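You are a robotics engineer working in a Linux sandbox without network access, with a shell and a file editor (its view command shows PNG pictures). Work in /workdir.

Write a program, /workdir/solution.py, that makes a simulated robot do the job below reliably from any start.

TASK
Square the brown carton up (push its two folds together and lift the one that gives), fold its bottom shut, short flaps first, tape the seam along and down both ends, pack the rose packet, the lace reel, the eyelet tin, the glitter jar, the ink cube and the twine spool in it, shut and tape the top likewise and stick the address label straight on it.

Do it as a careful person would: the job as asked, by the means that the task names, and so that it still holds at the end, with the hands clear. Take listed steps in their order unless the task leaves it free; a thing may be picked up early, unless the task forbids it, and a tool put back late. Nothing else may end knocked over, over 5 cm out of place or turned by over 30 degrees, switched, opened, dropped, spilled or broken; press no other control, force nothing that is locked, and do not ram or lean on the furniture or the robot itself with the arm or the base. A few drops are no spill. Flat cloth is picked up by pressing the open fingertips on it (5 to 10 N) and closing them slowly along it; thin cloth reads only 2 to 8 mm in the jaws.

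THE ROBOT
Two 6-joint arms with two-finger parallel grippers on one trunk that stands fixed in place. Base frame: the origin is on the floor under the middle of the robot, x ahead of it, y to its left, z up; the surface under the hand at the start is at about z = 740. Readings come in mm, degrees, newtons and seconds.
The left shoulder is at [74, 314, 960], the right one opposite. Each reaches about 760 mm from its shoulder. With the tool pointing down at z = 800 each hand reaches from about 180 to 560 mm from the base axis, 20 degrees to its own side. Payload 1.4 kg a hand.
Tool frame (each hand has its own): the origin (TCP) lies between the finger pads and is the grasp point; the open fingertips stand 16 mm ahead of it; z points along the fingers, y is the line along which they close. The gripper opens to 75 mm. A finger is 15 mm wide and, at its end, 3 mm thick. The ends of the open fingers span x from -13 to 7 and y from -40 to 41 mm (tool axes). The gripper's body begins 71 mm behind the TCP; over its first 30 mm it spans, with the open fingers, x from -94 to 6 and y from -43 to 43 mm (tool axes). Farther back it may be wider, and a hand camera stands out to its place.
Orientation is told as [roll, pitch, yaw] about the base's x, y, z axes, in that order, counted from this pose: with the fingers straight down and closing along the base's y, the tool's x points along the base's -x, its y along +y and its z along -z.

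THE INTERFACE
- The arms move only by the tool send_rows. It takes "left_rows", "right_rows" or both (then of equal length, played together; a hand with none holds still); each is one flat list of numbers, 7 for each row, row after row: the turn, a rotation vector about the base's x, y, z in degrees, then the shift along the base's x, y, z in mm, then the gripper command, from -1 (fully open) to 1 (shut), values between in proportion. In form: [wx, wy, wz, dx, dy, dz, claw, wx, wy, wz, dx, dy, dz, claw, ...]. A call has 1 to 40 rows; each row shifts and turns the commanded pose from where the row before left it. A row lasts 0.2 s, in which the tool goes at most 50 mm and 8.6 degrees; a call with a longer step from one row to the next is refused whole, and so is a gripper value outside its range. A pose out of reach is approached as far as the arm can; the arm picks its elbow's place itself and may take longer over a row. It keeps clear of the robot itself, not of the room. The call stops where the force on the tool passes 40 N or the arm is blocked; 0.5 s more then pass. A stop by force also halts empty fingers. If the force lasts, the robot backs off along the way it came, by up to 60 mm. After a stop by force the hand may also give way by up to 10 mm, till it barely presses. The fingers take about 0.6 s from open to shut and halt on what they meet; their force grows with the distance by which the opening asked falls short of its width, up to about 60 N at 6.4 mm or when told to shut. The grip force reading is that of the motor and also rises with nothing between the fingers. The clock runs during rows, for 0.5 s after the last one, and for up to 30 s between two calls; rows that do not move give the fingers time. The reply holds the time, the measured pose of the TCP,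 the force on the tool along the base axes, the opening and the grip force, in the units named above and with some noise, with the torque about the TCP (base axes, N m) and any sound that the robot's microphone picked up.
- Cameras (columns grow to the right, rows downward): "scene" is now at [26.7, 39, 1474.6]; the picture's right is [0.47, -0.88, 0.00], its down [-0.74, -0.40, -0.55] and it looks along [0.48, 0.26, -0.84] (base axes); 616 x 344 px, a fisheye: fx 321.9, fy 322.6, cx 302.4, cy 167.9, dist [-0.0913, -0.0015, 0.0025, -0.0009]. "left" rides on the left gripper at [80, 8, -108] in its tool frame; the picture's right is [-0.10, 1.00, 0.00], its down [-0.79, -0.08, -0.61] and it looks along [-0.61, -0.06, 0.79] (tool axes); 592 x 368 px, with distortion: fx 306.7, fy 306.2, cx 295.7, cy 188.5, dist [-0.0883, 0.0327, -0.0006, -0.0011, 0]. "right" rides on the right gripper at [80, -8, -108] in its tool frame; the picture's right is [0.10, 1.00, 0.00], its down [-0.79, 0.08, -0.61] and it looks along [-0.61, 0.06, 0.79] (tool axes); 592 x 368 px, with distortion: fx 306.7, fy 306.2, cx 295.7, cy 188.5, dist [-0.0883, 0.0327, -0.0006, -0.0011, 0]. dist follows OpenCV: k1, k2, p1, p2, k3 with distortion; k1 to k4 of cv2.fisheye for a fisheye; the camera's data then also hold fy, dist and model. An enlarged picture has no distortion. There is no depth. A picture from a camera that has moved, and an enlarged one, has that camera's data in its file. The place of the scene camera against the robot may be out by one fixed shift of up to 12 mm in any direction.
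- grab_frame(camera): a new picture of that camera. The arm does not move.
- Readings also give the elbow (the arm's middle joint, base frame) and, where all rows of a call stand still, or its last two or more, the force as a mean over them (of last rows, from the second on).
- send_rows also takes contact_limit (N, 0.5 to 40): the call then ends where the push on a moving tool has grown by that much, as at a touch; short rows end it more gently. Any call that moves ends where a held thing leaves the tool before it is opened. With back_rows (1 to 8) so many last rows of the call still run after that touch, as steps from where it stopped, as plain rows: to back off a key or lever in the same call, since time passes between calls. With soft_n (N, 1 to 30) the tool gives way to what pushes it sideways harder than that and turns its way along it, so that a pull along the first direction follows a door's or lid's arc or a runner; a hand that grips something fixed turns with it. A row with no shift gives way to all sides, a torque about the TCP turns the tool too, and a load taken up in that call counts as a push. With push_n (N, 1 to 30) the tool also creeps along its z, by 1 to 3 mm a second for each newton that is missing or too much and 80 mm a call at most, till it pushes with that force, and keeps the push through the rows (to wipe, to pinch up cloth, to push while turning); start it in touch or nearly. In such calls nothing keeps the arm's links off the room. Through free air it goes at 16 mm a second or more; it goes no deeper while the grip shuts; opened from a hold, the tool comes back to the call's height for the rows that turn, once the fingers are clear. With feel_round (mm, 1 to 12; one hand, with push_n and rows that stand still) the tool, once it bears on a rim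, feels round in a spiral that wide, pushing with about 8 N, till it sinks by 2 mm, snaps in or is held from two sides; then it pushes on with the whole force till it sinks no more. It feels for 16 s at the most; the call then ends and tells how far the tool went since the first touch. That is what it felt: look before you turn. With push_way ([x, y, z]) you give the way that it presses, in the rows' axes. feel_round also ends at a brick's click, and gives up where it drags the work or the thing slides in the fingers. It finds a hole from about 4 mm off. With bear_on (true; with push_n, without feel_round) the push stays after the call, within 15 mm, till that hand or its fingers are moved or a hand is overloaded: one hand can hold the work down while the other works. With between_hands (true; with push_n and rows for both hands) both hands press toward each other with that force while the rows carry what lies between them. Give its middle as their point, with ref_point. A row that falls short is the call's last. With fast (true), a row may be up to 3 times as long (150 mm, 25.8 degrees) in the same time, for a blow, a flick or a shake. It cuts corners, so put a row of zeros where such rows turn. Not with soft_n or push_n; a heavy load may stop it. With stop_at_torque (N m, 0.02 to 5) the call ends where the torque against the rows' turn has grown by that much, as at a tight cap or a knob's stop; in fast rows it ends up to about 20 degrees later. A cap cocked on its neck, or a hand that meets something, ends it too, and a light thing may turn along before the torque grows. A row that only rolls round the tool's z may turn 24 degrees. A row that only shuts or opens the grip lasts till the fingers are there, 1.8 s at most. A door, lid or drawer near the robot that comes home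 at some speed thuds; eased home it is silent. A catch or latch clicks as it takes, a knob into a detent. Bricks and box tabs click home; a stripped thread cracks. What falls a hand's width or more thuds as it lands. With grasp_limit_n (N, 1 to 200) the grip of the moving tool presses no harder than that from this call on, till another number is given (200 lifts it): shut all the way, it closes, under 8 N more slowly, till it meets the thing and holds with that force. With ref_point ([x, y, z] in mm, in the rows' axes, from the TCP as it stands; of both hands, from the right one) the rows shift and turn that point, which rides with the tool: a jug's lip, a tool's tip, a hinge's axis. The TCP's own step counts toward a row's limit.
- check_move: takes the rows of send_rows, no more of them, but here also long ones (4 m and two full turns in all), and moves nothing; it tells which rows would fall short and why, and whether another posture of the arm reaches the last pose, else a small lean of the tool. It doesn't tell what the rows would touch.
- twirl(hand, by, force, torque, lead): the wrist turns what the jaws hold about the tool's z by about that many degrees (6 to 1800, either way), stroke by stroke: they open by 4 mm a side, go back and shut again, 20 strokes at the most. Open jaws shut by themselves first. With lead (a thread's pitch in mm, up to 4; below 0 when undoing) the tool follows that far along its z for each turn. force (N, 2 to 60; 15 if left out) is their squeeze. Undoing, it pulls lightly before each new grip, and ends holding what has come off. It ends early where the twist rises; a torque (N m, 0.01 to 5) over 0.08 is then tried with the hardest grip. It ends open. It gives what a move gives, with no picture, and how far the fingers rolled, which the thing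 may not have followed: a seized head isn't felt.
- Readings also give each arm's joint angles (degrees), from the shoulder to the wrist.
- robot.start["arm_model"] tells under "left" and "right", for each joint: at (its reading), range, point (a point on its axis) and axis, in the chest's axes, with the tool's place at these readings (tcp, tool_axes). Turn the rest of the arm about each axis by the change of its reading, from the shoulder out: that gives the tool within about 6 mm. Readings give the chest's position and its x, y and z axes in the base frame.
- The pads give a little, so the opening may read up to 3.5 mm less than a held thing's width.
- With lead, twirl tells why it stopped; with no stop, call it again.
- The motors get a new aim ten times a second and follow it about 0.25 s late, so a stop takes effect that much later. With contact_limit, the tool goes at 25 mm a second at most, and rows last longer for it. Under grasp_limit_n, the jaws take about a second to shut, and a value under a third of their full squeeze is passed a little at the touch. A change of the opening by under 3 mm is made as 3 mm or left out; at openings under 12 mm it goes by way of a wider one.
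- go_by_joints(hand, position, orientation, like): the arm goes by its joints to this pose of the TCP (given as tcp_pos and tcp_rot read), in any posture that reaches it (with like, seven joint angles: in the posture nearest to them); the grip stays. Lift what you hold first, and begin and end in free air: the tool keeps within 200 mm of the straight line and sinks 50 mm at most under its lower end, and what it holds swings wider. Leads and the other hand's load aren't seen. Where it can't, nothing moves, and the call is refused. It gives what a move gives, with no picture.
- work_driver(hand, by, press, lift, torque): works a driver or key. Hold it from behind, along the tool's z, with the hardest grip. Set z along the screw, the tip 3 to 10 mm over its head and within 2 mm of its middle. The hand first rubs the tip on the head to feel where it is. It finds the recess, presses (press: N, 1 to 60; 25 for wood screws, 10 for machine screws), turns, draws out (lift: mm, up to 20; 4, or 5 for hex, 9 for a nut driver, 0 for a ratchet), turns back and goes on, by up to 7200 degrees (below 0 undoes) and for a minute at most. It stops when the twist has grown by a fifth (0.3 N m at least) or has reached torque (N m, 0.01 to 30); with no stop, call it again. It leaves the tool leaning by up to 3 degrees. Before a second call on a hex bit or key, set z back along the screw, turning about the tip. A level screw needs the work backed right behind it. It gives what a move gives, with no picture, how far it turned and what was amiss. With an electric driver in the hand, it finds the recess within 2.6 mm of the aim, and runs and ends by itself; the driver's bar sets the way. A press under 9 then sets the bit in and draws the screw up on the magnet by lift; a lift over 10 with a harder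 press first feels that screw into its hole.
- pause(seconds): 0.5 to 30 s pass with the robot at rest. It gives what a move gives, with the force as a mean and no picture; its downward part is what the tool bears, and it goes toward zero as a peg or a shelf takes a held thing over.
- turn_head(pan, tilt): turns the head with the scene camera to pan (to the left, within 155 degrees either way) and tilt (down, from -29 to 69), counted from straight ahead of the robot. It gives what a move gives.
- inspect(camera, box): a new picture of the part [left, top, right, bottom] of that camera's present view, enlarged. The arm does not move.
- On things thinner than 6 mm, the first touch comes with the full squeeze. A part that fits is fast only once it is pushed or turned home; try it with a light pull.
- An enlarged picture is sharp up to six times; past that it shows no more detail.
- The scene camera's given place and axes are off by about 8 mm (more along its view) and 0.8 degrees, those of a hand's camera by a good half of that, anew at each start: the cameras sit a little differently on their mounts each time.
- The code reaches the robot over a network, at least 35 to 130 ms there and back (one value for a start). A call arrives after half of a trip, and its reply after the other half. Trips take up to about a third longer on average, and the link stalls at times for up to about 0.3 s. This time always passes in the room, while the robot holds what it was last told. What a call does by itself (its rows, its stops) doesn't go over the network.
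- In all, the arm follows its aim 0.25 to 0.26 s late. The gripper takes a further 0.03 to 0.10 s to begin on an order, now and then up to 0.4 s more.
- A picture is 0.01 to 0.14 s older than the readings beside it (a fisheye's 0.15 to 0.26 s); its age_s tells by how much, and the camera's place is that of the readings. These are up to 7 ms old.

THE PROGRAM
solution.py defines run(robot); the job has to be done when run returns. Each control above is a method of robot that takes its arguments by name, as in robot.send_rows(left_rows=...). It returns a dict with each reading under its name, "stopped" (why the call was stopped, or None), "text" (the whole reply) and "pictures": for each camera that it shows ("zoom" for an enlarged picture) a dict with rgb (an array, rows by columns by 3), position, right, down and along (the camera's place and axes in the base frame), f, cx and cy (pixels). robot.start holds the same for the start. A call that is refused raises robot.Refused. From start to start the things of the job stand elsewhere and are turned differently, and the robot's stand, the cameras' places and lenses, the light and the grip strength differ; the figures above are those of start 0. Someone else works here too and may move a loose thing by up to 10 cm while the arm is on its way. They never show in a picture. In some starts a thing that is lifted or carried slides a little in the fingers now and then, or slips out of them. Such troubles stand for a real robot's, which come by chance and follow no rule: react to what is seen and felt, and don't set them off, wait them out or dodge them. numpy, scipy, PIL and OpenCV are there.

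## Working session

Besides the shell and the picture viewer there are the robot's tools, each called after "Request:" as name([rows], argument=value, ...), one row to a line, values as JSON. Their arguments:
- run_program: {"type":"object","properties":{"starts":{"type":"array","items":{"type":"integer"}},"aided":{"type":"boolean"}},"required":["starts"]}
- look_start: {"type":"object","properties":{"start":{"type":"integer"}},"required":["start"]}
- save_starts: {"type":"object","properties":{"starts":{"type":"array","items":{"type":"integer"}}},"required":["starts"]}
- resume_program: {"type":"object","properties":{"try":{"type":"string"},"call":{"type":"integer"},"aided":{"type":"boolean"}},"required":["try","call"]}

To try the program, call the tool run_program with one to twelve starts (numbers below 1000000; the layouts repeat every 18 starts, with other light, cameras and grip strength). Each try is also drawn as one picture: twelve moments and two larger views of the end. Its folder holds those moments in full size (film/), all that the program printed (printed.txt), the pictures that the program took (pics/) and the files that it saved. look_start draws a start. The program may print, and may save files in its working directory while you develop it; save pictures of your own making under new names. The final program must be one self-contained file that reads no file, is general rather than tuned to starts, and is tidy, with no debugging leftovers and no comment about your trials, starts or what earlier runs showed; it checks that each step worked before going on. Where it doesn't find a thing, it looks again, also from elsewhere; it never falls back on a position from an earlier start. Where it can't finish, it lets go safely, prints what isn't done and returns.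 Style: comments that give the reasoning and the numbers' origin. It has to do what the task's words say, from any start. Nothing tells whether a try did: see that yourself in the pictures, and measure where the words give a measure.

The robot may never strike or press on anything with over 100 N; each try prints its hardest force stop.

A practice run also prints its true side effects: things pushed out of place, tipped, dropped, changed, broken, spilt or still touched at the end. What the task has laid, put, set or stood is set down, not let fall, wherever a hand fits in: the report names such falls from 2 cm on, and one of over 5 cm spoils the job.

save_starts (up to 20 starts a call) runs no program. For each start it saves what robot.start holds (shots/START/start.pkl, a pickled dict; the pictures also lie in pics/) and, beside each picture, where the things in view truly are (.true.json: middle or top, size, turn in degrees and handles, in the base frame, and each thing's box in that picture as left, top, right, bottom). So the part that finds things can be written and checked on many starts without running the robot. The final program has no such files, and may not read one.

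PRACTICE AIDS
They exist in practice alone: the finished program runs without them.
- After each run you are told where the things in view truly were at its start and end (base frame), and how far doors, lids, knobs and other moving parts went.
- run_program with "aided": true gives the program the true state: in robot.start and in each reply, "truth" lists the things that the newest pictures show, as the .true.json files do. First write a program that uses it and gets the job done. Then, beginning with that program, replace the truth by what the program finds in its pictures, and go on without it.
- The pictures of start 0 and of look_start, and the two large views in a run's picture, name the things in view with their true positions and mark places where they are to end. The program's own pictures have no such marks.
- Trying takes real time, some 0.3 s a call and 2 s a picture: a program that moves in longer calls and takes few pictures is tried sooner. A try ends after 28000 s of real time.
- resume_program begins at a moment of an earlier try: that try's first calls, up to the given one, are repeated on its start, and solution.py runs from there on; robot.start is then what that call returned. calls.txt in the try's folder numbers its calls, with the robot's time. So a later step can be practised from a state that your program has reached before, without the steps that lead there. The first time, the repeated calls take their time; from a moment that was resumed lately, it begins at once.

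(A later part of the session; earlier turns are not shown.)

```bash
cd /workdir; ls; ls dev runs; cat dev/base.py
```

```text
__pycache__
dev
pics
runs
shots
solution.py
start0
dev:
ba0.py
ba1.py
ba2.py
ba3.py
base.py
bodyfit.py
cal0.py
cal1.py
cal2.py
e1.py
e10.py
e11.py
e2.py
e3.py
e4.py
e5.py
e6.py
e7.py
e8.py
e9.py
last.sh
mk.sh
mont.py

runs:
002_start0
003_start0
004_start0
005_start0
006_start0
007_start0
008_start0
009_start0
010_start0
011_start0
012_start0
013_start0
014_start0
015_start0
016_start0
017_start0
018_start0
019_start0
020_start0
021_start0
import numpy as np, json, pickle, cv2, time
from scipy.spatial.transform import Rotation as Rot
np.set_printoptions(precision=1,suppress=True,linewidth=170)
A=lambda *v: np.array(v,float)
EX,EY,EZ=np.eye(3)
DOWN=np.diag([-1.,1,-1])
def rot(axis,deg):
    axis=np.asarray(axis,float); return Rot.from_rotvec(axis/np.linalg.norm(axis)*np.radians(deg)).as_matrix()
def rvec(R): return np.degrees(Rot.from_matrix(R).as_rotvec())
def from_rvec(v): return Rot.from_rotvec(np.radians(v)).as_matrix()
def rpy(r,p,y): return Rot.from_euler('xyz',[r,p,y],degrees=True).as_matrix()@DOWN
def to_rpy(R): return Rot.from_matrix(R@DOWN).as_euler('xyz',degrees=True)
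def unit(v): v=np.asarray(v,float); return v/np.linalg.norm(v)
def frame(z,x=None,y=None):
    z=unit(z)
    if x is not None:
        x=unit(x-np.dot(x,z)*z); y=np.cross(z,x)
    else:
        y=unit(y-np.dot(y,z)*z); x=np.cross(y,z)
    return np.c_[x,y,z]
SIDE={'left':1,'right':-1}
LO=A(-148,-88,2,-88,2,-118); HI=A(173,118,175,88,178,118)
Q0=A(0,0,90,0,90,0)
TOOL0=np.array([[0,0,1.],[0,1,0],[-1,0,0]])
def chain(h,q):
    s=SIDE[h]
    P=np.array([[60,300*s,919],[80,300*s,960],[80,300*s,1224],[325,300*s,1284],[399,300*s,1284],[434,300*s,1284],[565.3,300*s,1240]],float)
    X=np.array([[0,0,-s],[0,1,0],[0,1,0],[0,1,0],[0,0,s],[-s,0,0]],float)
    R=np.eye(3); p=P[0]; pts=[];axes=[];Rs=[]
    for i in range(6):
        pts.append(p); axes.append(R@X[i])
        R=R@rot(X[i],q[i]-Q0[i]); Rs.append(R); p=p+R@(P[i+1]-P[i])
    return p,R@TOOL0,np.array(pts),np.array(axes),Rs
def fk(h,q): return chain(h,q)[:2]
def ik(h,p,R):
    s=SIDE[h]
    W=p-166.3*R[:,2]-44*R[:,0]-A(60,300*s,960)
    a=np.arctan2(W[1],W[0]); Rz=rot(EZ,np.degrees(a)); z=Rz.T@R[:,2]
    psi=np.arcsin(np.clip(z[1],-1,1)); phi=np.arctan2(-z[2],z[0])
    if phi<-np.pi/2: phi+=2*np.pi
    u=np.hypot(W[0],W[1])-20-74*np.cos(phi); v=W[2]+74*np.sin(phi)
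    l1,l2=264.,np.hypot(245,60); b=np.arctan2(60,245)
    c=(u*u+v*v-l1*l1-l2*l2)/(2*l1*l2)
    e=np.arccos(np.clip(c,-1,1))
    q2=np.arctan2(u,v)-np.arctan2(l2*np.sin(e),l1+l2*np.cos(e)); q3=e+b
    q4=phi-q2-(q3-np.pi/2)
    M=(Rz@rot(EY,np.degrees(phi))@rot(EZ,np.degrees(psi))).T@R@TOOL0.T
    q6=np.arctan2(M[2,1],M[1,1])
    q=np.degrees(A(-s*a,q2,q3,q4,np.pi/2+s*psi,-s*q6))
    margin=min((q-LO).min(),(HI-q).min(),(l1+l2-np.hypot(u,v))*0.5)
    return q,margin
def six(j): j=np.array(j,float); return np.delete(j,2)

class Bot:
    def __init__(s,robot):
        s.r=robot; s.last=robot.start; s.truth=robot.start.get('truth')
        s.cmd={h:s.pose(h) for h in SIDE}
        s.claw={h:(1-2*s.last[h+'_gripper_width']/75) for h in SIDE}
        for h in SIDE:
            if s.last[h+'_grasp_force']>3: s.claw[h]=1.
            s.claw[h]=float(np.clip(s.claw[h],-1,1))
        s.log=[]
    def pose(s,h): return np.array(s.last[h+'_tcp_pos']),rpy(*s.last[h+'_tcp_rot'])
    def q(s,h): return six(s.last[h+'_joint angles'])
    def take(s,r):
        if 'clock' in r: s.last=r
        if r.get('truth'): s.truth=r['truth']
        return r
    def T(s,name):
        for t in s.truth:
            if t['name']==name: return t
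    def show(s,tag='',hands=SIDE):
        for h in hands:
            p,R=s.pose(h)
            print(tag,'t%.0f'%s.last['clock'],h[0],p,to_rpy(R),'err',p-s.cmd[h][0],rvec(R@s.cmd[h][1].T),'F',s.last[h+'_wrist_force'],'w',s.last[h+'_gripper_width'],s.last[h+'_grasp_force'],s.last['stopped'] or '')
    def play(s,paths,**kw):
        "paths: hand -> list of (p,R,claw)"
        n=max(len(v) for v in paths.values())
        for i0 in range(0,n,40):
            args={}
            for h,v in paths.items():
                v=v+[v[-1]]*(n-len(v)); rows=[]; p0,R0=s.cmd[h]
                for p,R,c in v[i0:i0+40]:
                    rows+=[*rvec(R@R0.T),*(p-p0),c]; p0,R0=p,R
                args[h+'_rows']=[round(float(x),3) for x in rows]; s.cmd[h]=(p0,R0); s.claw[h]=c
            r=s.take(s.r.send_rows(**args,**kw))
            for l in r['text'].split('\n'):
                if 'out of reach' in l or 'sound' in l or 'heard' in l: print('  !',l[:200])
            if r['stopped']:
                print('  stopped:',r['stopped'])
                for h in paths: s.cmd[h]=s.pose(h)
                return False
        return True
    def line(s,h,p=None,R=None,claw=None,step=30,turn=6,start=None,n=None):
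        p0,R0=start or s.cmd[h]
        p=p0 if p is None else np.array(p,float); R=R0 if R is None else R
        claw=s.claw[h] if claw is None else claw
        v=rvec(R@R0.T); n=n or int(max(1,np.ceil(np.linalg.norm(p-p0)/step),np.ceil(np.linalg.norm(v)/turn)))
        return [(p0+(p-p0)*t,from_rvec(v*t)@R0,claw) for t in np.arange(1,n+1)/n]
    def swing(s,h,p,R,claw=None,step=35,turn=7):
        q0,_=ik(h,*s.cmd[h]); q1,m=ik(h,np.array(p,float),R)
        if m<0: print('  unreachable',h,p,q1,m)
        claw=s.claw[h] if claw is None else claw
        P=[fk(h,q0+(q1-q0)*t) for t in np.linspace(0,1,11)]
        n=int(max(1,np.ceil(10*max(max(np.linalg.norm(a[0]-b[0])/step,np.linalg.norm(rvec(a[1]@b[1].T))/turn) for a,b in zip(P,P[1:])))))
        return [(*fk(h,q0+(q1-q0)*t),claw) for t in np.arange(1,n+1)/n]
    def go(s,h,p=None,R=None,claw=None,step=30,turn=6,**kw): return s.play({h:s.line(h,p,R,claw,step,turn)},**kw)
    def jgo(s,h,p,R,claw=None,**kw): return s.play({h:s.swing(h,p,R,claw)},**kw)
    def by(s,h,d,**kw): return s.go(h,s.cmd[h][0]+np.array(d,float),**kw)
    def grip(s,h,c,n=4,**kw): return s.play({h:[(*s.cmd[h],c)]*n},**kw)
    def pic(s,cam,box=None,tag=None):
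        r=s.take(s.r.inspect(camera=cam,box=[int(b) for b in box]) if box is not None else s.r.grab_frame(camera=cam))
        p=r['pictures']['zoom' if box is not None else cam]
        s.log.append(dict(cam=cam,tag=tag,pic=p,q={h:s.q(h) for h in SIDE},truth=r.get('truth'),last={k:v for k,v in s.last.items() if k not in('pictures','truth','text')}))
        if tag: cv2.imwrite(tag+'.png',p['rgb'][...,::-1])
        return p
    def save(s,name='log.pkl'): pickle.dump(s.log,open(name,'wb'))
    def head(s,pan,tilt): s.take(s.r.turn_head(pan=pan,tilt=tilt))
    def zoom(s,P,size,cam='scene',tag=None,ref=None):
        c=ref or s.pic(cam); P=np.array(P,float); u=project(c,P[None])[0]; w=size/2*c['f']/np.linalg.norm(P-c['position'])
        H,W=c['rgb'].shape[:2]
        return s.pic(cam,[max(0,u[0]-w),max(0,u[1]-w),min(W,u[0]+w),min(H,u[1]+w)],tag)
def project(c,P):
    X=(np.asarray(P,float)-c['position'])@np.c_[c['right'],c['down'],c['along']]
    x=X[...,0]/X[...,2];y=X[...,1]/X[...,2]; r2=x*x+y*y
    if c.get('model')=='fisheye':
        k=c['dist'];r=np.sqrt(r2)+1e-12;t=np.arctan(r);g=t*(1+k[0]*t**2+k[1]*t**4+k[2]*t**6+k[3]*t**8)/r;x,y=x*g,y*g
    elif 'dist' in c:
        k=c['dist'];g=1+k[0]*r2+k[1]*r2**2+k[4]*r2**3
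        x,y=x*g+2*k[2]*x*y+k[3]*(r2+2*x*x),y*g+k[2]*(r2+2*y*y)+2*k[3]*x*y
    return np.stack([c['cx']+c['f']*x,c['cy']+c.get('fy',c['f'])*y],-1)
def normed(c,uv):
    uv=np.asarray(uv,float).reshape(-1,1,2)
    K=np.array([[c['f'],0,c['cx']],[0,c.get('fy',c['f']),c['cy']],[0,0,1]])
    if c.get('model')=='fisheye': n=cv2.fisheye.undistortPoints(uv,K,np.array(c['dist'],float))
    else: n=cv2.undistortPointsIter(uv,K,np.array(c.get('dist',[0]*5),float),None,None,(3,30,1e-9))
    return n.reshape(-1,2)
def rays(c,uv):
    n=normed(c,uv); return np.c_[n,np.ones(len(n))]@np.array([c['right'],c['down'],c['along']])
def on_plane(c,uv,z):
    d=rays(c,uv); return c['position']+d*((z-c['position'][2])/d[:,2])[:,None]
def look_pose(h,cam_pos,target,up=EZ,roll=0):
    s=SIDE[h]
    C=np.array([[-.1*s,1,0],[-.79,-.08*s,-.61],[-.61,-.06*s,.79]]).T
    U,_,V=np.linalg.svd(C);C=U@V
    al=unit(np.array(target,float)-cam_pos)
    out=unit(A(cam_pos[0]-60,cam_pos[1]-300*s,0))
    dn=unit(out+EZ*1.0-np.dot(out+EZ*1.0,al)*al); dn=rot(al,roll)@dn
    R=np.c_[np.cross(dn,al),dn,al]@C.T
    return np.array(cam_pos,float)-R@A(80,8*s,-108),R
```

```bash
cd /workdir; cat dev/cal0.py; cat dev/e9.py; cat dev/e10.py; cat dev/e11.py; cat dev/mk.sh dev/last.sh dev/mont.py
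```

```text
def tau(h,q,load=0,at=None):
    p,Rt,P,Ax,Rs=chain(h,q)
    ms=[(1,1.47,(P[1]+P[2])/2),(2,.98,(P[2]+P[3])/2),(3,.47,(P[3]+P[4])/2),(4,.4,P[4]*.3+P[5]*.7),(5,.8,p-100*Rt[:,2]-35*Rt[:,0])]
    return np.array([sum(np.dot(Ax[i],np.cross(c-P[i],-9.81*m*EZ))/1000 for k,m,c in ms if k>=i) for i in range(6)])
OFF={'left':A(-0.07,0.07,-1.38,-0.33,-0.4,-0.88),'right':A(-0.26,0.83,-1.81,1.46,0.74,-0.28)}
SAG={'left':A(0,.04,.13,.45,.48,0),'right':A(0,0,.13,.58,.16,0)}
def to_true(h,p,R):
    q,_=ik(h,p,R); return fk(h,q+OFF[h]+SAG[h]*tau(h,q))
def to_read(h,p,R):
    q,m=ik(h,p,R); 
    if m<-1: print('  unreachable',h,p,q,m)
    return fk(h,q-OFF[h]-SAG[h]*tau(h,q))
class CBot(Bot):
    def __init__(s,robot):
        Bot.__init__(s,robot); s.tc={h:to_true(h,*s.cmd[h]) for h in SIDE}
    def tplay(s,paths,**kw):
        ok=s.play({h:[(*to_read(h,p,R),c) for p,R,c in v] for h,v in paths.items()},**kw)
        for h,v in paths.items(): s.tc[h]=v[-1][:2] if ok else s.tp(h)
        return ok
    def tp(s,h): return to_true(h,*s.pose(h))
    def tl(s,h,tip=None,R=None,claw=None,step=30,turn=6,start=None,n=None):
        p0,R0=start or s.tc[h]; R=R0 if R is None else R
        tip=p0+16*R0[:,2] if tip is None else np.array(tip,float)
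        return [(p-16*r[:,2],r,c) for p,r,c in s.line(h,tip,R,claw,step,turn,(p0+16*R0[:,2],R0),n)]
    def ts(s,h,tip,R,claw=None):
        return [(*to_true(h,p,r),c) for p,r,c in s.swing(h,*to_read(h,np.array(tip,float)-16*R[:,2],R),claw)]
    def tgo(s,h,tip=None,R=None,claw=None,step=30,turn=6,**kw): return s.tplay({h:s.tl(h,tip,R,claw,step,turn)},**kw)
    def tj(s,h,tip,R,claw=None,**kw): return s.tplay({h:s.ts(h,tip,R,claw)},**kw)
    def tip(s,h): p,R=s.tp(h); return p+16*R[:,2]
    def ctip(s,h): p,R=s.tc[h]; return p+16*R[:,2]
    def tby(s,h,d,**kw): return s.tgo(h,s.ctip(h)+np.array(d,float),**kw)
    def st(s,tag='',hands=(),pic=False):
        if pic: s.pic('scene',tag=tag)
        else: s.take(s.r.grab_frame(camera='scene'))
        c=s.T('brown carton'); o=[tag,'t%.0f'%s.last['clock']]
        if c: o+=[c['centre'],c['yaw'],c['tilt']]
        o+=[''.join(w[0] for w in t['name'].split()[2:])+'=%g'%t['now'] for t in s.truth if t['name'].startswith('brown carton') and 'now' in t and (abs(t['now'])>.5)]
        for h in hands: o+=['|',h[0],s.tip(h),'e',s.tip(h)-s.ctip(h),'F',s.last[h+'_wrist_force'],'w',s.last[h+'_gripper_width']]
        print(*o)
PARK={h:fk(h,A(-65,0,85,80,90,0)) for h in SIDE}
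def park(b,hands=SIDE):
    b.play({h:b.swing(h,*PARK[h]) for h in hands})
    for h in hands: b.tc[h]=to_true(h,*b.cmd[h])

import builtins
_out=open('out.txt','w')
def print(*a,**k): builtins.print(*a,file=_out,flush=True)
def jac(h,q,pt):
    p,R,P,Ax,_=chain(h,q)
    return np.array([np.r_[np.cross(Ax[i],pt-P[i])/1000,Ax[i]] for i in range(6)]).T
GIVE=A(.1,.1,.15,2.6,3.8,5)
def loaded(h,tip,R,F,claw=1):
    "true-frame command that rests at tip,R while the tip exerts F"
    q,m=ik(h,tip-16*R[:,2],R)
    if m<0: print('  unreachable',h,tip,q)
    return (*fk(h,q+GIVE*(jac(h,q,tip)[:3].T@np.array(F,float))),claw)
def lgo(b,goals,step=8,**kw):
    return b.tplay({h:[(p,R,g[2]) for p,R,_ in b.line(h,g[0],g[1],None,step,3,b.tc[h])] for h,g in goals.items()},**kw)
def tilt(b,h): return to_rpy(b.tp(h)[1])
def exact(b,h,tip,R=None,tol=1.,**kw):
    tip=np.array(tip,float); b.tgo(h,tip,R,**kw)
    for _ in range(3):
        e=b.tip(h)-tip
        if np.abs(e).max()<tol: break
        b.tby(h,-e*.9)
def cframe(b):
    c=b.T('brown carton'); a=np.radians(c['yaw']); U=A(np.cos(a),np.sin(a),0); V=np.cross(EZ,U); O=A(*c['centre'][:2],0)
    return lambda u,v,z: O+u*U+v*V+z*EZ
def run(robot):
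    b=CBot(robot)
    b.tj('left',A(400,164,850),rpy(0,0,0),1); b.tgo('left',A(400,164,743),step=15); b.tgo('left',A(400,275,743),step=10);b.tby('left',[0,-10,0]);b.tby('left',[0,0,80])
    t=np.radians(40); R=frame(A(np.sin(t),0,-np.cos(t)),x=EY); o=39*R[:,1]+3*R[:,0]
    y=0
    RR=rpy(36,0,0); oR=39*RR[:,1]+3*RR[:,0]
    b.tj('left',A(262,y,830)+o,R,-1)
    exact(b,'left',A(260,y,746.5)+o,step=15); b.st('a',['left'])
    b.tby('left',[18,0,0],step=3); b.st('b',['left']); pin=(b.tip('left')-o)*[1,1,0]+[2,0,743.5]+o
    lgo(b,{'left':loaded('left',pin,R,A(0,0,-14),-1)},step=3); b.st('c',['left']); print(b.tip('left')-o)
    P=cframe(b)
    b.tj('right',P(310,-10,830)+oR,RR,-1); exact(b,'right',P(305,-10,743)+oR,step=12); b.tgo('right',P(286,-10,743)+oR,step=4); b.st('g',SIDE)
    for th in (6,18):
        a=np.radians(th); b.tgo('right',P(120+170*np.cos(a)-8,-10,735+170*np.sin(a))+oR,step=4); b.st(f'h{th}',SIDE,True)
    RR=rpy(52,0,0); oR=39*RR[:,1]+3*RR[:,0]
    b.tgo('right',P(120+170*np.cos(a)-8,-10,735+170*np.sin(a))+oR,RR,step=4,turn=3); b.st(f'h2',SIDE,True)
    b.tgo('left',pin+[0,0,4],R,step=3); b.st('i',SIDE,True)
    b.tby('left',[-8,0,10],step=3); b.st('i2',SIDE,True)
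    b.tby('left',[-5,0,70]); P=cframe(b); b.st('j')
    RL=rpy(-25,0,0)
    b.tj('left',P(-132,-10,850),RL,1); exact(b,'left',P(-132,-10,742),step=10); b.tby('left',[0,-6,0]);b.tby('left',[0,0,-7]); b.st('k',SIDE,True)
    P=cframe(b)
    for th in (22,30,45,60,75,90,100):
        a=np.radians(th); b.tplay({'right':b.tl('right',P(120+170*np.cos(a)-20,-10,735+170*np.sin(a))+oR,step=6),'left':b.tl('left',None,rpy(-25-max(0,th-60)*.5,0,0),turn=2)}); b.st(f'l{th}',SIDE,True)
    for d in (20,20,20,30,30):
        b.tby('right',[0,-d,0],step=6); b.st(f'm{d}',[],True)
    b.take(robot.pause(seconds=10)); b.st('n')
def run(robot):
    b=CBot(robot); rng=np.random.default_rng(0); D=[]; t0=time.time()
    h='left'; p0,R0=b.cmd[h]
    # each probe: via a high pose with the same tool direction, then down and in toward the body
    while len(D)<260:
        p=A(rng.uniform(100,400),rng.uniform(-150,260),rng.uniform(750,1100))
        t=np.radians(rng.uniform(0,95)); a=np.radians(rng.uniform(-130,40)); z=A(np.sin(t)*np.cos(a),np.sin(t)*np.sin(a),-np.cos(t))
        R=frame(z,x=-EX*np.cos(t)-EZ*np.sin(t)); R=R@rot(EZ,rng.uniform(-120,120))
        q,m=ik(h,p,R)
        if m<3: continue
        P=chain(h,q)[2]
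        if min(np.hypot(*P[3][:2]),np.hypot(*P[5][:2]),np.hypot(*(p-80*z)[:2]))>260: continue
        b.cmd[h]=(p0,R0); path=b.swing(h,p,R,1,step=80,turn=20)[-40:]; rows=[]; a0,b0=p0,R0
        for pp,RR,c in path: rows+=[*rvec(RR@b0.T),*(pp-a0),1]; a0,b0=pp,RR
        try: r=robot.check_move(left_rows=[float(x) for x in rows])
        except robot.Refused as e: print('ref',e); continue
        D.append(([ik(h,pp,RR)[0] for pp,RR,c in path],r['text']))
        if len(D)<8: print(list(r.keys()),len(path),r['text'][:600])
    pickle.dump(D,open('D.pkl','wb'))
def run(robot):
    b=CBot(robot); b.st('a',SIDE)
    b.tgo('left',b.tip('left')*[1,1,0]+[0,0,746],step=3)
    b.tplay({h:b.tl(h,b.ctip(h)+[0,-150,0],step=12) for h in SIDE}); b.st('b',SIDE,True)
    def to(th,dz=-3,du=0,tl=10):
        a=np.radians(th); RR=rpy(tl,0,0); oR=-39*RR[:,1]+3*RR[:,0]
        b.tgo('right',P(120+170*np.cos(a)+du-70,0,747+170*np.sin(a)+dz)+oR,RR,step=8,turn=3); b.st(f'l{th}',['right'],True)
    P=cframe(b); to(90,-4)
    b.tby('left',[0,130,60]);b.tby('left',[0,100,100])
    for m in (135,155,172):
        for th in range(105,m,15): to(th)
        to(m)
        for th in (m-20,m-40,90,70,50): 
            to(th,8,3)
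        print('-')
        to(70,2,-2);to(90,-4)
#!/bin/bash
# usage: mk.sh file... : joins the base and the given parts into solution.py
cd /workdir/dev; cat base.py "$@" > ../solution.py; python3 -m py_compile ../solution.py
#!/bin/bash
# prints the newest run's log; further args: cols width pictures
cd /workdir/runs; cd $(ls -d [0-9]* | sort -n | tail -1); pwd; sed 's/np.float64//g; s/(the readings are from.*//' out.txt | cut -c1-${W:-200} | tail -${N:-60}; [ $# -gt 0 ] && ../../dev/mont.py "$@" $(ls ${G:-none} 2>/dev/null)
#!/usr/bin/env python3
import sys,glob
from PIL import Image, ImageDraw
cols=int(sys.argv[1]); w=int(sys.argv[2]); fs=sys.argv[3:]
ims=[Image.open(f).convert('RGB') for f in fs]
ims=[i.resize((w,int(i.height*w/i.width)),Image.LANCZOS) for i in ims]
rows=[ims[i:i+cols] for i in range(0,len(ims),cols)]
m=Image.new('RGB',(w*min(cols,len(ims)),sum(max(i.height for i in r) for r in rows)));y=0;k=0
for r in rows:
    for j,i in enumerate(r):
        ImageDraw.Draw(i).text((3,3),fs[k].split('/')[-1][:-4],fill=(255,255,0));k+=1;m.paste(i,(j*w,y))
    y+=max(i.height for i in r)
m.save('/tmp/a.png')
```

Request:
resume_program(try="021_start0", call=50, aided=true)

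```text
start 0: the program ran to its end; ended at 157 s after 78 calls; force stops 1, the hardest at 40 N; side effects: none; picture: runs/022_start0/film.png
truly, at the start (base frame, mm): brown carton middle [405.0, 35.0, 742.0], turned -90.0 degrees; rose packet middle [387.0, 220.0, 757.0], turned 75.0 degrees; brown carton inside top [360.0, 35.0, 828.0], turned -90.0 degrees; lace reel middle [267.0, 219.0, 753.0], turned 16.0 degrees; eyelet tin middle [332.0, 386.0, 753.0], turned 11.0 degrees; glitter jar middle [620.0, 325.0, 759.0], turned 45.0 degrees; ink cube middle [603.0, 218.0, 752.0], turned 109.0 degrees; twine spool middle [607.0, 117.0, 759.0], turned -140.0 degrees; address label middle [640.0, -180.0, 815.0], turned -90.0 degrees; brown carton back bottom flap middle [311.0, -135.0, 752.0], turned to 0.0 degrees (shut 90.0, open 0.0); brown carton front bottom flap middle [311.0, 35.0, 742.0], turned to 0.0 degrees (shut 90.0, open 0.0); brown carton left bottom flap middle [315.0, 70.0, 749.0], turned to 0.0 degrees (shut 90.0, open 0.0); brown carton back wall middle [405.0, -135.0, 752.0], turned to 178.0 degrees (shut 90.0, open 0.0); brown carton left wall middle [405.0, 70.0, 749.0], turned to 2.0 degrees (shut 90.0, open 0.0); brown carton back top flap middle [499.0, -135.0, 752.0], turned to 0.0 degrees (shut 90.0, open 0.0); second stapler arm middle [417.0, 485.0, 781.0], turned to -0.0 degrees (shut 0.0, open 9.0)
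truly, at the end (base frame, mm): brown carton middle [413.0, 127.0, 742.0], turned -90.0 degrees; rose packet middle [364.0, 318.0, 757.0], turned 100.0 degrees; brown carton inside top [369.0, 127.0, 828.0], turned -90.0 degrees; lace reel middle [252.0, 250.0, 753.0], turned 28.0 degrees; eyelet tin middle [332.0, 386.0, 753.0], turned 11.0 degrees; glitter jar middle [620.0, 325.0, 759.0], turned 45.0 degrees; ink cube middle [603.0, 218.0, 752.0], turned 109.0 degrees; twine spool middle [607.0, 117.0, 759.0], turned -140.0 degrees; address label middle [640.0, -180.0, 815.0], turned -90.0 degrees; second stapler arm middle [417.0, 485.0, 781.0], turned to -0.0 degrees (shut 0.0, open 9.0); brown carton back wall middle [412.0, -43.0, 752.0], turned to 178.0 degrees (shut 90.0, open 0.0); stapler middle [415.0, 485.0, 756.0], turned -5.0 degrees; brown carton back bottom flap middle [318.0, -43.0, 752.0], turned to 0.0 degrees (shut 90.0, open 0.0); brown carton back top flap middle [506.0, -44.0, 752.0], turned to 0.0 degrees (shut 90.0, open 0.0); brown carton front bottom flap middle [320.0, 127.0, 742.0], turned to 0.0 degrees (shut 90.0, open 0.0); brown carton left wall middle [414.0, 162.0, 749.0], turned to 2.0 degrees (shut 90.0, open 0.0)
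truly, parts that move: brown carton back bottom flap turns from 90 (shut) to 0 (open) degrees: 0 at the start, 0 to 0 on the way, 0 at the end; brown carton front bottom flap turns from 90 (shut) to 0 (open) degrees: 0 at the start, 0 to 0 on the way, 0 at the end; brown carton left bottom flap turns from 90 (shut) to 0 (open) degrees: 0 at the start, -0.1 to 0.3 on the way, 0.3 at the end; brown carton back wall turns from 90 (shut) to 0 (open) degrees: 178 at the start, 88.3 to 178 on the way, 178 at the end; brown carton left wall turns from 90 (shut) to 0 (open) degrees: 2 at the start, 2 to 91.7 on the way, 2 at the end; brown carton back top flap turns from 90 (shut) to 0 (open) degrees: 0 at the start, 0 to 0 on the way, 0 at the end; second stapler arm turns from 0 (shut) to 9 (open) degrees: -0 at the start, -0 to -0 on the way, -0 at the end; brown carton right wall turns from 90 (shut) to 0 (open) degrees: 7.1 at the start, 2 to 91.7 on the way, 2 at the end
```

View /workdir/start0/pics/000_scene.png

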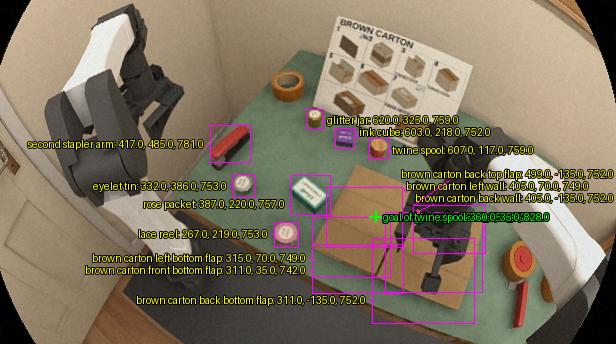

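```bash
cd /workdir; W=230 G='b.png l90.png l105.png l135.png' dev/last.sh 2 600
```

```text
/workdir/runs/022_start0
l50 t96 [414.0, 120.0, 742.0] -90.0 0 rw=29.2 bw=150.8 | r [ 399.6 -152.1  877.5] e [ 1.4  2.5 -0.9] F [3.6, 0.5, 0.8] w 75.0
-
l70 t98 [414.0, 120.0, 742.0] -90.0 0 bw=150.8 rw=29.2 | r [400.  -97.1 903. ] e [0.8 1.4 1. ] F [-3.1, -1.1, -1.4] w 75.0
l90 t100 [414.0, 120.0, 742.0] -90.0 0 bw=150.8 rw=29.2 | r [399.1 -40.6 907.7] e [-1.   1.8  1.4] F [-5.3, -3.4, -0.8] w 75.0
l105 t102 [414.0, 120.0, 742.0] -90.0 0 bw=150.8 rw=29.2 | r [399.6   3.5 902. ] e [-1.3  1.9  0.5] F [-7.6, -4.3, -1.5] w 75.0
l120 t104 [414.0, 120.0, 742.0] -90.0 0 bw=150.8 rw=29.2 lw=29.2 | r [403.   44.6 884.1] e [ 1.4  2.  -0.4] F [-7.4, -5.0, -1.7] w 75.0
l135 t106 [414.0, 120.0, 742.0] -90.0 0 bw=150.8 lw=29.2 | r [402.4  80.7 858.6] e [0.2 3.  1.2] F [-4.4, -4.0, -1.4] w 75.0
  unreachable right [402.6  97.5 843.9] [43.6 76.5 13.8 82.8 82.8 44.1] -1.6649907674834026
  unreachable right [402.7 102.  838. ] [44.  77.2 13.8 82.  82.8 44.4] -2.516541045300926
l150 t109 [414.0, 123.0, 742.0] -90.0 0 lw=21.6 bw=158.4 | r [399.2 101.4 820.3] e [-3.5 -3.4 -1.9] F [3.3, 4.0, -1.7] w 75.0
  unreachable right [402.8 105.4 831.4] [44.2 78.  13.8 81.2 82.9 44.7] -2.975015559108442
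  unreachable right [402.8 108.9 824.8] [44.5 78.8 13.8 80.4 82.9 44.9] -3.485090166767577
l155 t110 [414.0, 124.0, 742.0] -90.0 0 lw=17.8 bw=162.2 | r [396.7 107.  808.1] e [-6.1 -4.7 -1. ] F [1.4, 1.1, 1.3] w 75.0
  unreachable right [402.7 104.8 831.4] [44.2 78.  13.8 81.3 82.8 44.6] -2.747720168751812
  unreachable right [402.7 100.7 838. ] [43.9 77.2 13.8 82.1 82.8 44.3] -2.0659600479984874
  unreachable right [402.6  96.6 844.6] [43.6 76.4 13.8 82.9 82.8 44. ] -1.440244259471399
l135 t112 [414.0, 124.0, 742.0] -90.0 0 bw=162.4 lw=17.6 | r [403.5  76.1 867.2] e [ 1.3  1.3 -1.2] F [5.2, 4.7, -0.1] w 75.0
l115 t115 [414.0, 124.0, 742.0] -90.0 0 bw=162.4 rw=17.6 | r [401.7  28.1 901.1] e [ 0.3  1.6 -1.2] F [4.9, 3.6, 0.2] w 75.0
l90 t118 [414.0, 124.0, 742.0] -90.0 0 bw=162.4 rw=17.6 | r [400.9 -44.  917.1] e [ 0.9  1.4 -1.2] F [4.3, 2.3, 1.0] w 75.0
l70 t120 [414.0, 124.0, 742.0] -90.0 0 bw=162.4 rw=17.6 | r [ 398.6 -102.   906.7] e [-0.5  1.5 -1.3] F [2.1, 0.9, 0.8] w 75.0
l50 t122 [414.0, 124.0, 742.0] -90.0 0 rw=17.6 bw=162.4 | r [ 397.1 -152.1  878. ] e [-1.   2.6 -0.5] F [4.9, 2.0, 0.6] w 75.0
-
l70 t125 [414.0, 124.0, 742.0] -90.0 0 bw=162.4 rw=17.6 | r [399.5 -96.3 902. ] e [0.4 2.2 0. ] F [-3.2, -1.7, -1.0] w 75.0
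l90 t127 [414.0, 124.0, 742.0] -90.0 0 bw=162.4 rw=17.6 | r [399.4 -41.  906.7] e [-0.8  1.4  0.4] F [-4.0, -1.6, -1.3] w 75.0
l105 t129 [414.0, 124.0, 742.0] -90.0 0 bw=162.4 rw=17.6 | r [401.4   4.3 902.6] e [0.5 2.7 1.2] F [-4.8, -3.3, -0.5] w 75.0
l120 t131 [414.0, 124.0, 742.0] -90.0 0 bw=162.4 lw=17.6 rw=17.6 | r [402.2  45.  885.3] e [0.6 2.4 0.8] F [-8.1, -6.0, -1.7] w 75.0
l135 t133 [414.0, 124.0, 742.0] -90.0 0 lw=17.6 bw=162.4 | r [401.5  79.6 856.2] e [-0.7  1.9 -1.2] F [7.3, 5.8, 0.1] w 75.0
  unreachable right [402.6  97.5 843.9] [43.6 76.5 13.8 82.8 82.8 44.1] -1.6649907674834026
  unreachable right [402.7 102.  838. ] [44.  77.2 13.8 82.  82.8 44.4] -2.516541045300926
l150 t135 [414.0, 124.0, 742.0] -90.0 0 lw=17.6 bw=162.4 | r [399.5 102.5 821.3] e [-3.2 -2.3 -0.9] F [-0.2, 0.6, 1.3] w 75.0
  unreachable right [402.7 104.9 831.2] [44.2 78.  13.8 81.2 82.8 44.6] -2.7459532678593064
  unreachable right [402.8 107.7 824.3] [44.4 78.8 13.8 80.4 82.9 44.8] -3.027450784632208
  unreachable right [402.8 110.5 817.5] [44.6 79.6 13.8 79.6 82.9 45.1] -3.3608663797138547
  unreachable right [402.9 113.3 810.7] [44.8 80.3 13.8 78.8 82.9 45.3] -3.7460027248155825
  unreachable right [402.9 116.2 803.8] [45.  81.1 13.8 78.  83.  45.5] -4.182632960795615
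  unreachable right [403. 119. 797.] [45.2 81.9 13.8 77.2 83.  45.7] -4.670501359854825
l165 t137 [413.0, 126.0, 742.0] -90.0 0 lw=8.2 bw=171.8 | r [395.3 115.5 780.8] e [-7.6 -6.3 -0.5] F [3.0, 2.5, -0.6] w 75.0
  unreachable right [403.  120.4 790.2] [45.3 82.6 13.8 76.5 83.  45.8] -4.699995133718289
  unreachable right [403.  121.8 783.4] [45.4 83.4 13.8 75.7 83.  45.9] -4.775004273593424
  unreachable right [403.1 123.1 776.6] [45.5 84.1 13.8 74.9 83.  46. ] -4.895489871727648
l172 t139 [413.0, 127.0, 742.0] -90.0 0 lw=2 bw=178 | r [396.3 119.5 761.2] e [-6.8 -6.4  0.3] F [-2.8, -3.4, 3.1] w 75.0
  unreachable right [403.  120.8 784.1] [45.4 83.3 13.8 75.8 83.  45.8] -4.467247477599585
  unreachable right [403.  118.4 791.6] [45.2 82.5 13.8 76.6 83.  45.6] -4.09665183750451
  unreachable right [402.9 116.1 799. ] [45.  81.6 13.8 77.5 82.9 45.5] -3.7839472361116577
  unreachable right [402.9 113.7 806.5] [44.8 80.8 13.8 78.4 82.9 45.3] -3.5293408003672653
  unreachable right [402.9 111.3 814. ] [44.7 80.  13.8 79.2 82.9 45.1] -3.333001817797026
  unreachable right [402.8 109.  821.4] [44.5 79.1 13.8 80.1 82.9 44.9] -3.1950611751624365
  unreachable right [402.8 106.6 828.9] [44.3 78.3 13.8 80.9 82.9 44.8] -3.1156109217813537
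  unreachable right [402.7 104.3 836.3] [44.1 77.4 13.8 81.8 82.8 44.6] -3.0947039608881823
  unreachable right [402.7 101.9 843.8] [44.  76.6 13.8 82.7 82.8 44.4] -3.13235387143817
l152 t141 [413.0, 127.0, 742.0] -90.0 0 lw=2 bw=178 | r [397.8 103.9 824.1] e [-4.8 -0.8 -4. ] F [2.4, 2.8, -1.0] w 75.0
  unreachable right [402.6  97.4 849.6] [43.6 75.9 13.8 83.4 82.8 44.1] -2.2960313349606736
  unreachable right [402.5  92.8 855.4] [43.3 75.2 13.8 84.1 82.7 43.7] -1.509153974724768
l132 t144 [413.0, 127.0, 742.0] -90.0 0 lw=2 bw=178 | r [401.2  70.2 871.3] e [-0.8  1.8 -3.3] F [3.2, 4.3, 1.0] w 75.0
l90 t148 [413.0, 127.0, 742.0] -90.0 0 bw=178 rw=2 | r [400.  -43.  915.8] e [-0.   2.4 -2.5] F [5.7, 3.3, 0.2] w 75.0
l70 t150 [413.0, 127.0, 742.0] -90.0 0 rw=2 bw=178 | r [ 399.4 -101.4  906.2] e [ 0.3  2.1 -1.7] F [4.3, 2.2, 1.1] w 75.0
l50 t152 [413.0, 127.0, 742.0] -90.0 0 rw=2 bw=178 | r [ 398.1 -153.8  878.5] e [-0.1  0.9 -0. ] F [3.4, 1.3, 0.4] w 75.0
-
l70 t155 [413.0, 127.0, 742.0] -90.0 0 rw=2 bw=178 | r [399.4 -96.4 901.4] e [ 0.3  2.1 -0.6] F [-3.3, -2.1, -0.8] w 75.0
l90 t157 [413.0, 127.0, 742.0] -90.0 0 bw=178 rw=2 | r [399.4 -40.  907.4] e [-0.7  2.4  1.2] F [-4.6, -2.7, -1.3] w 75.0
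```

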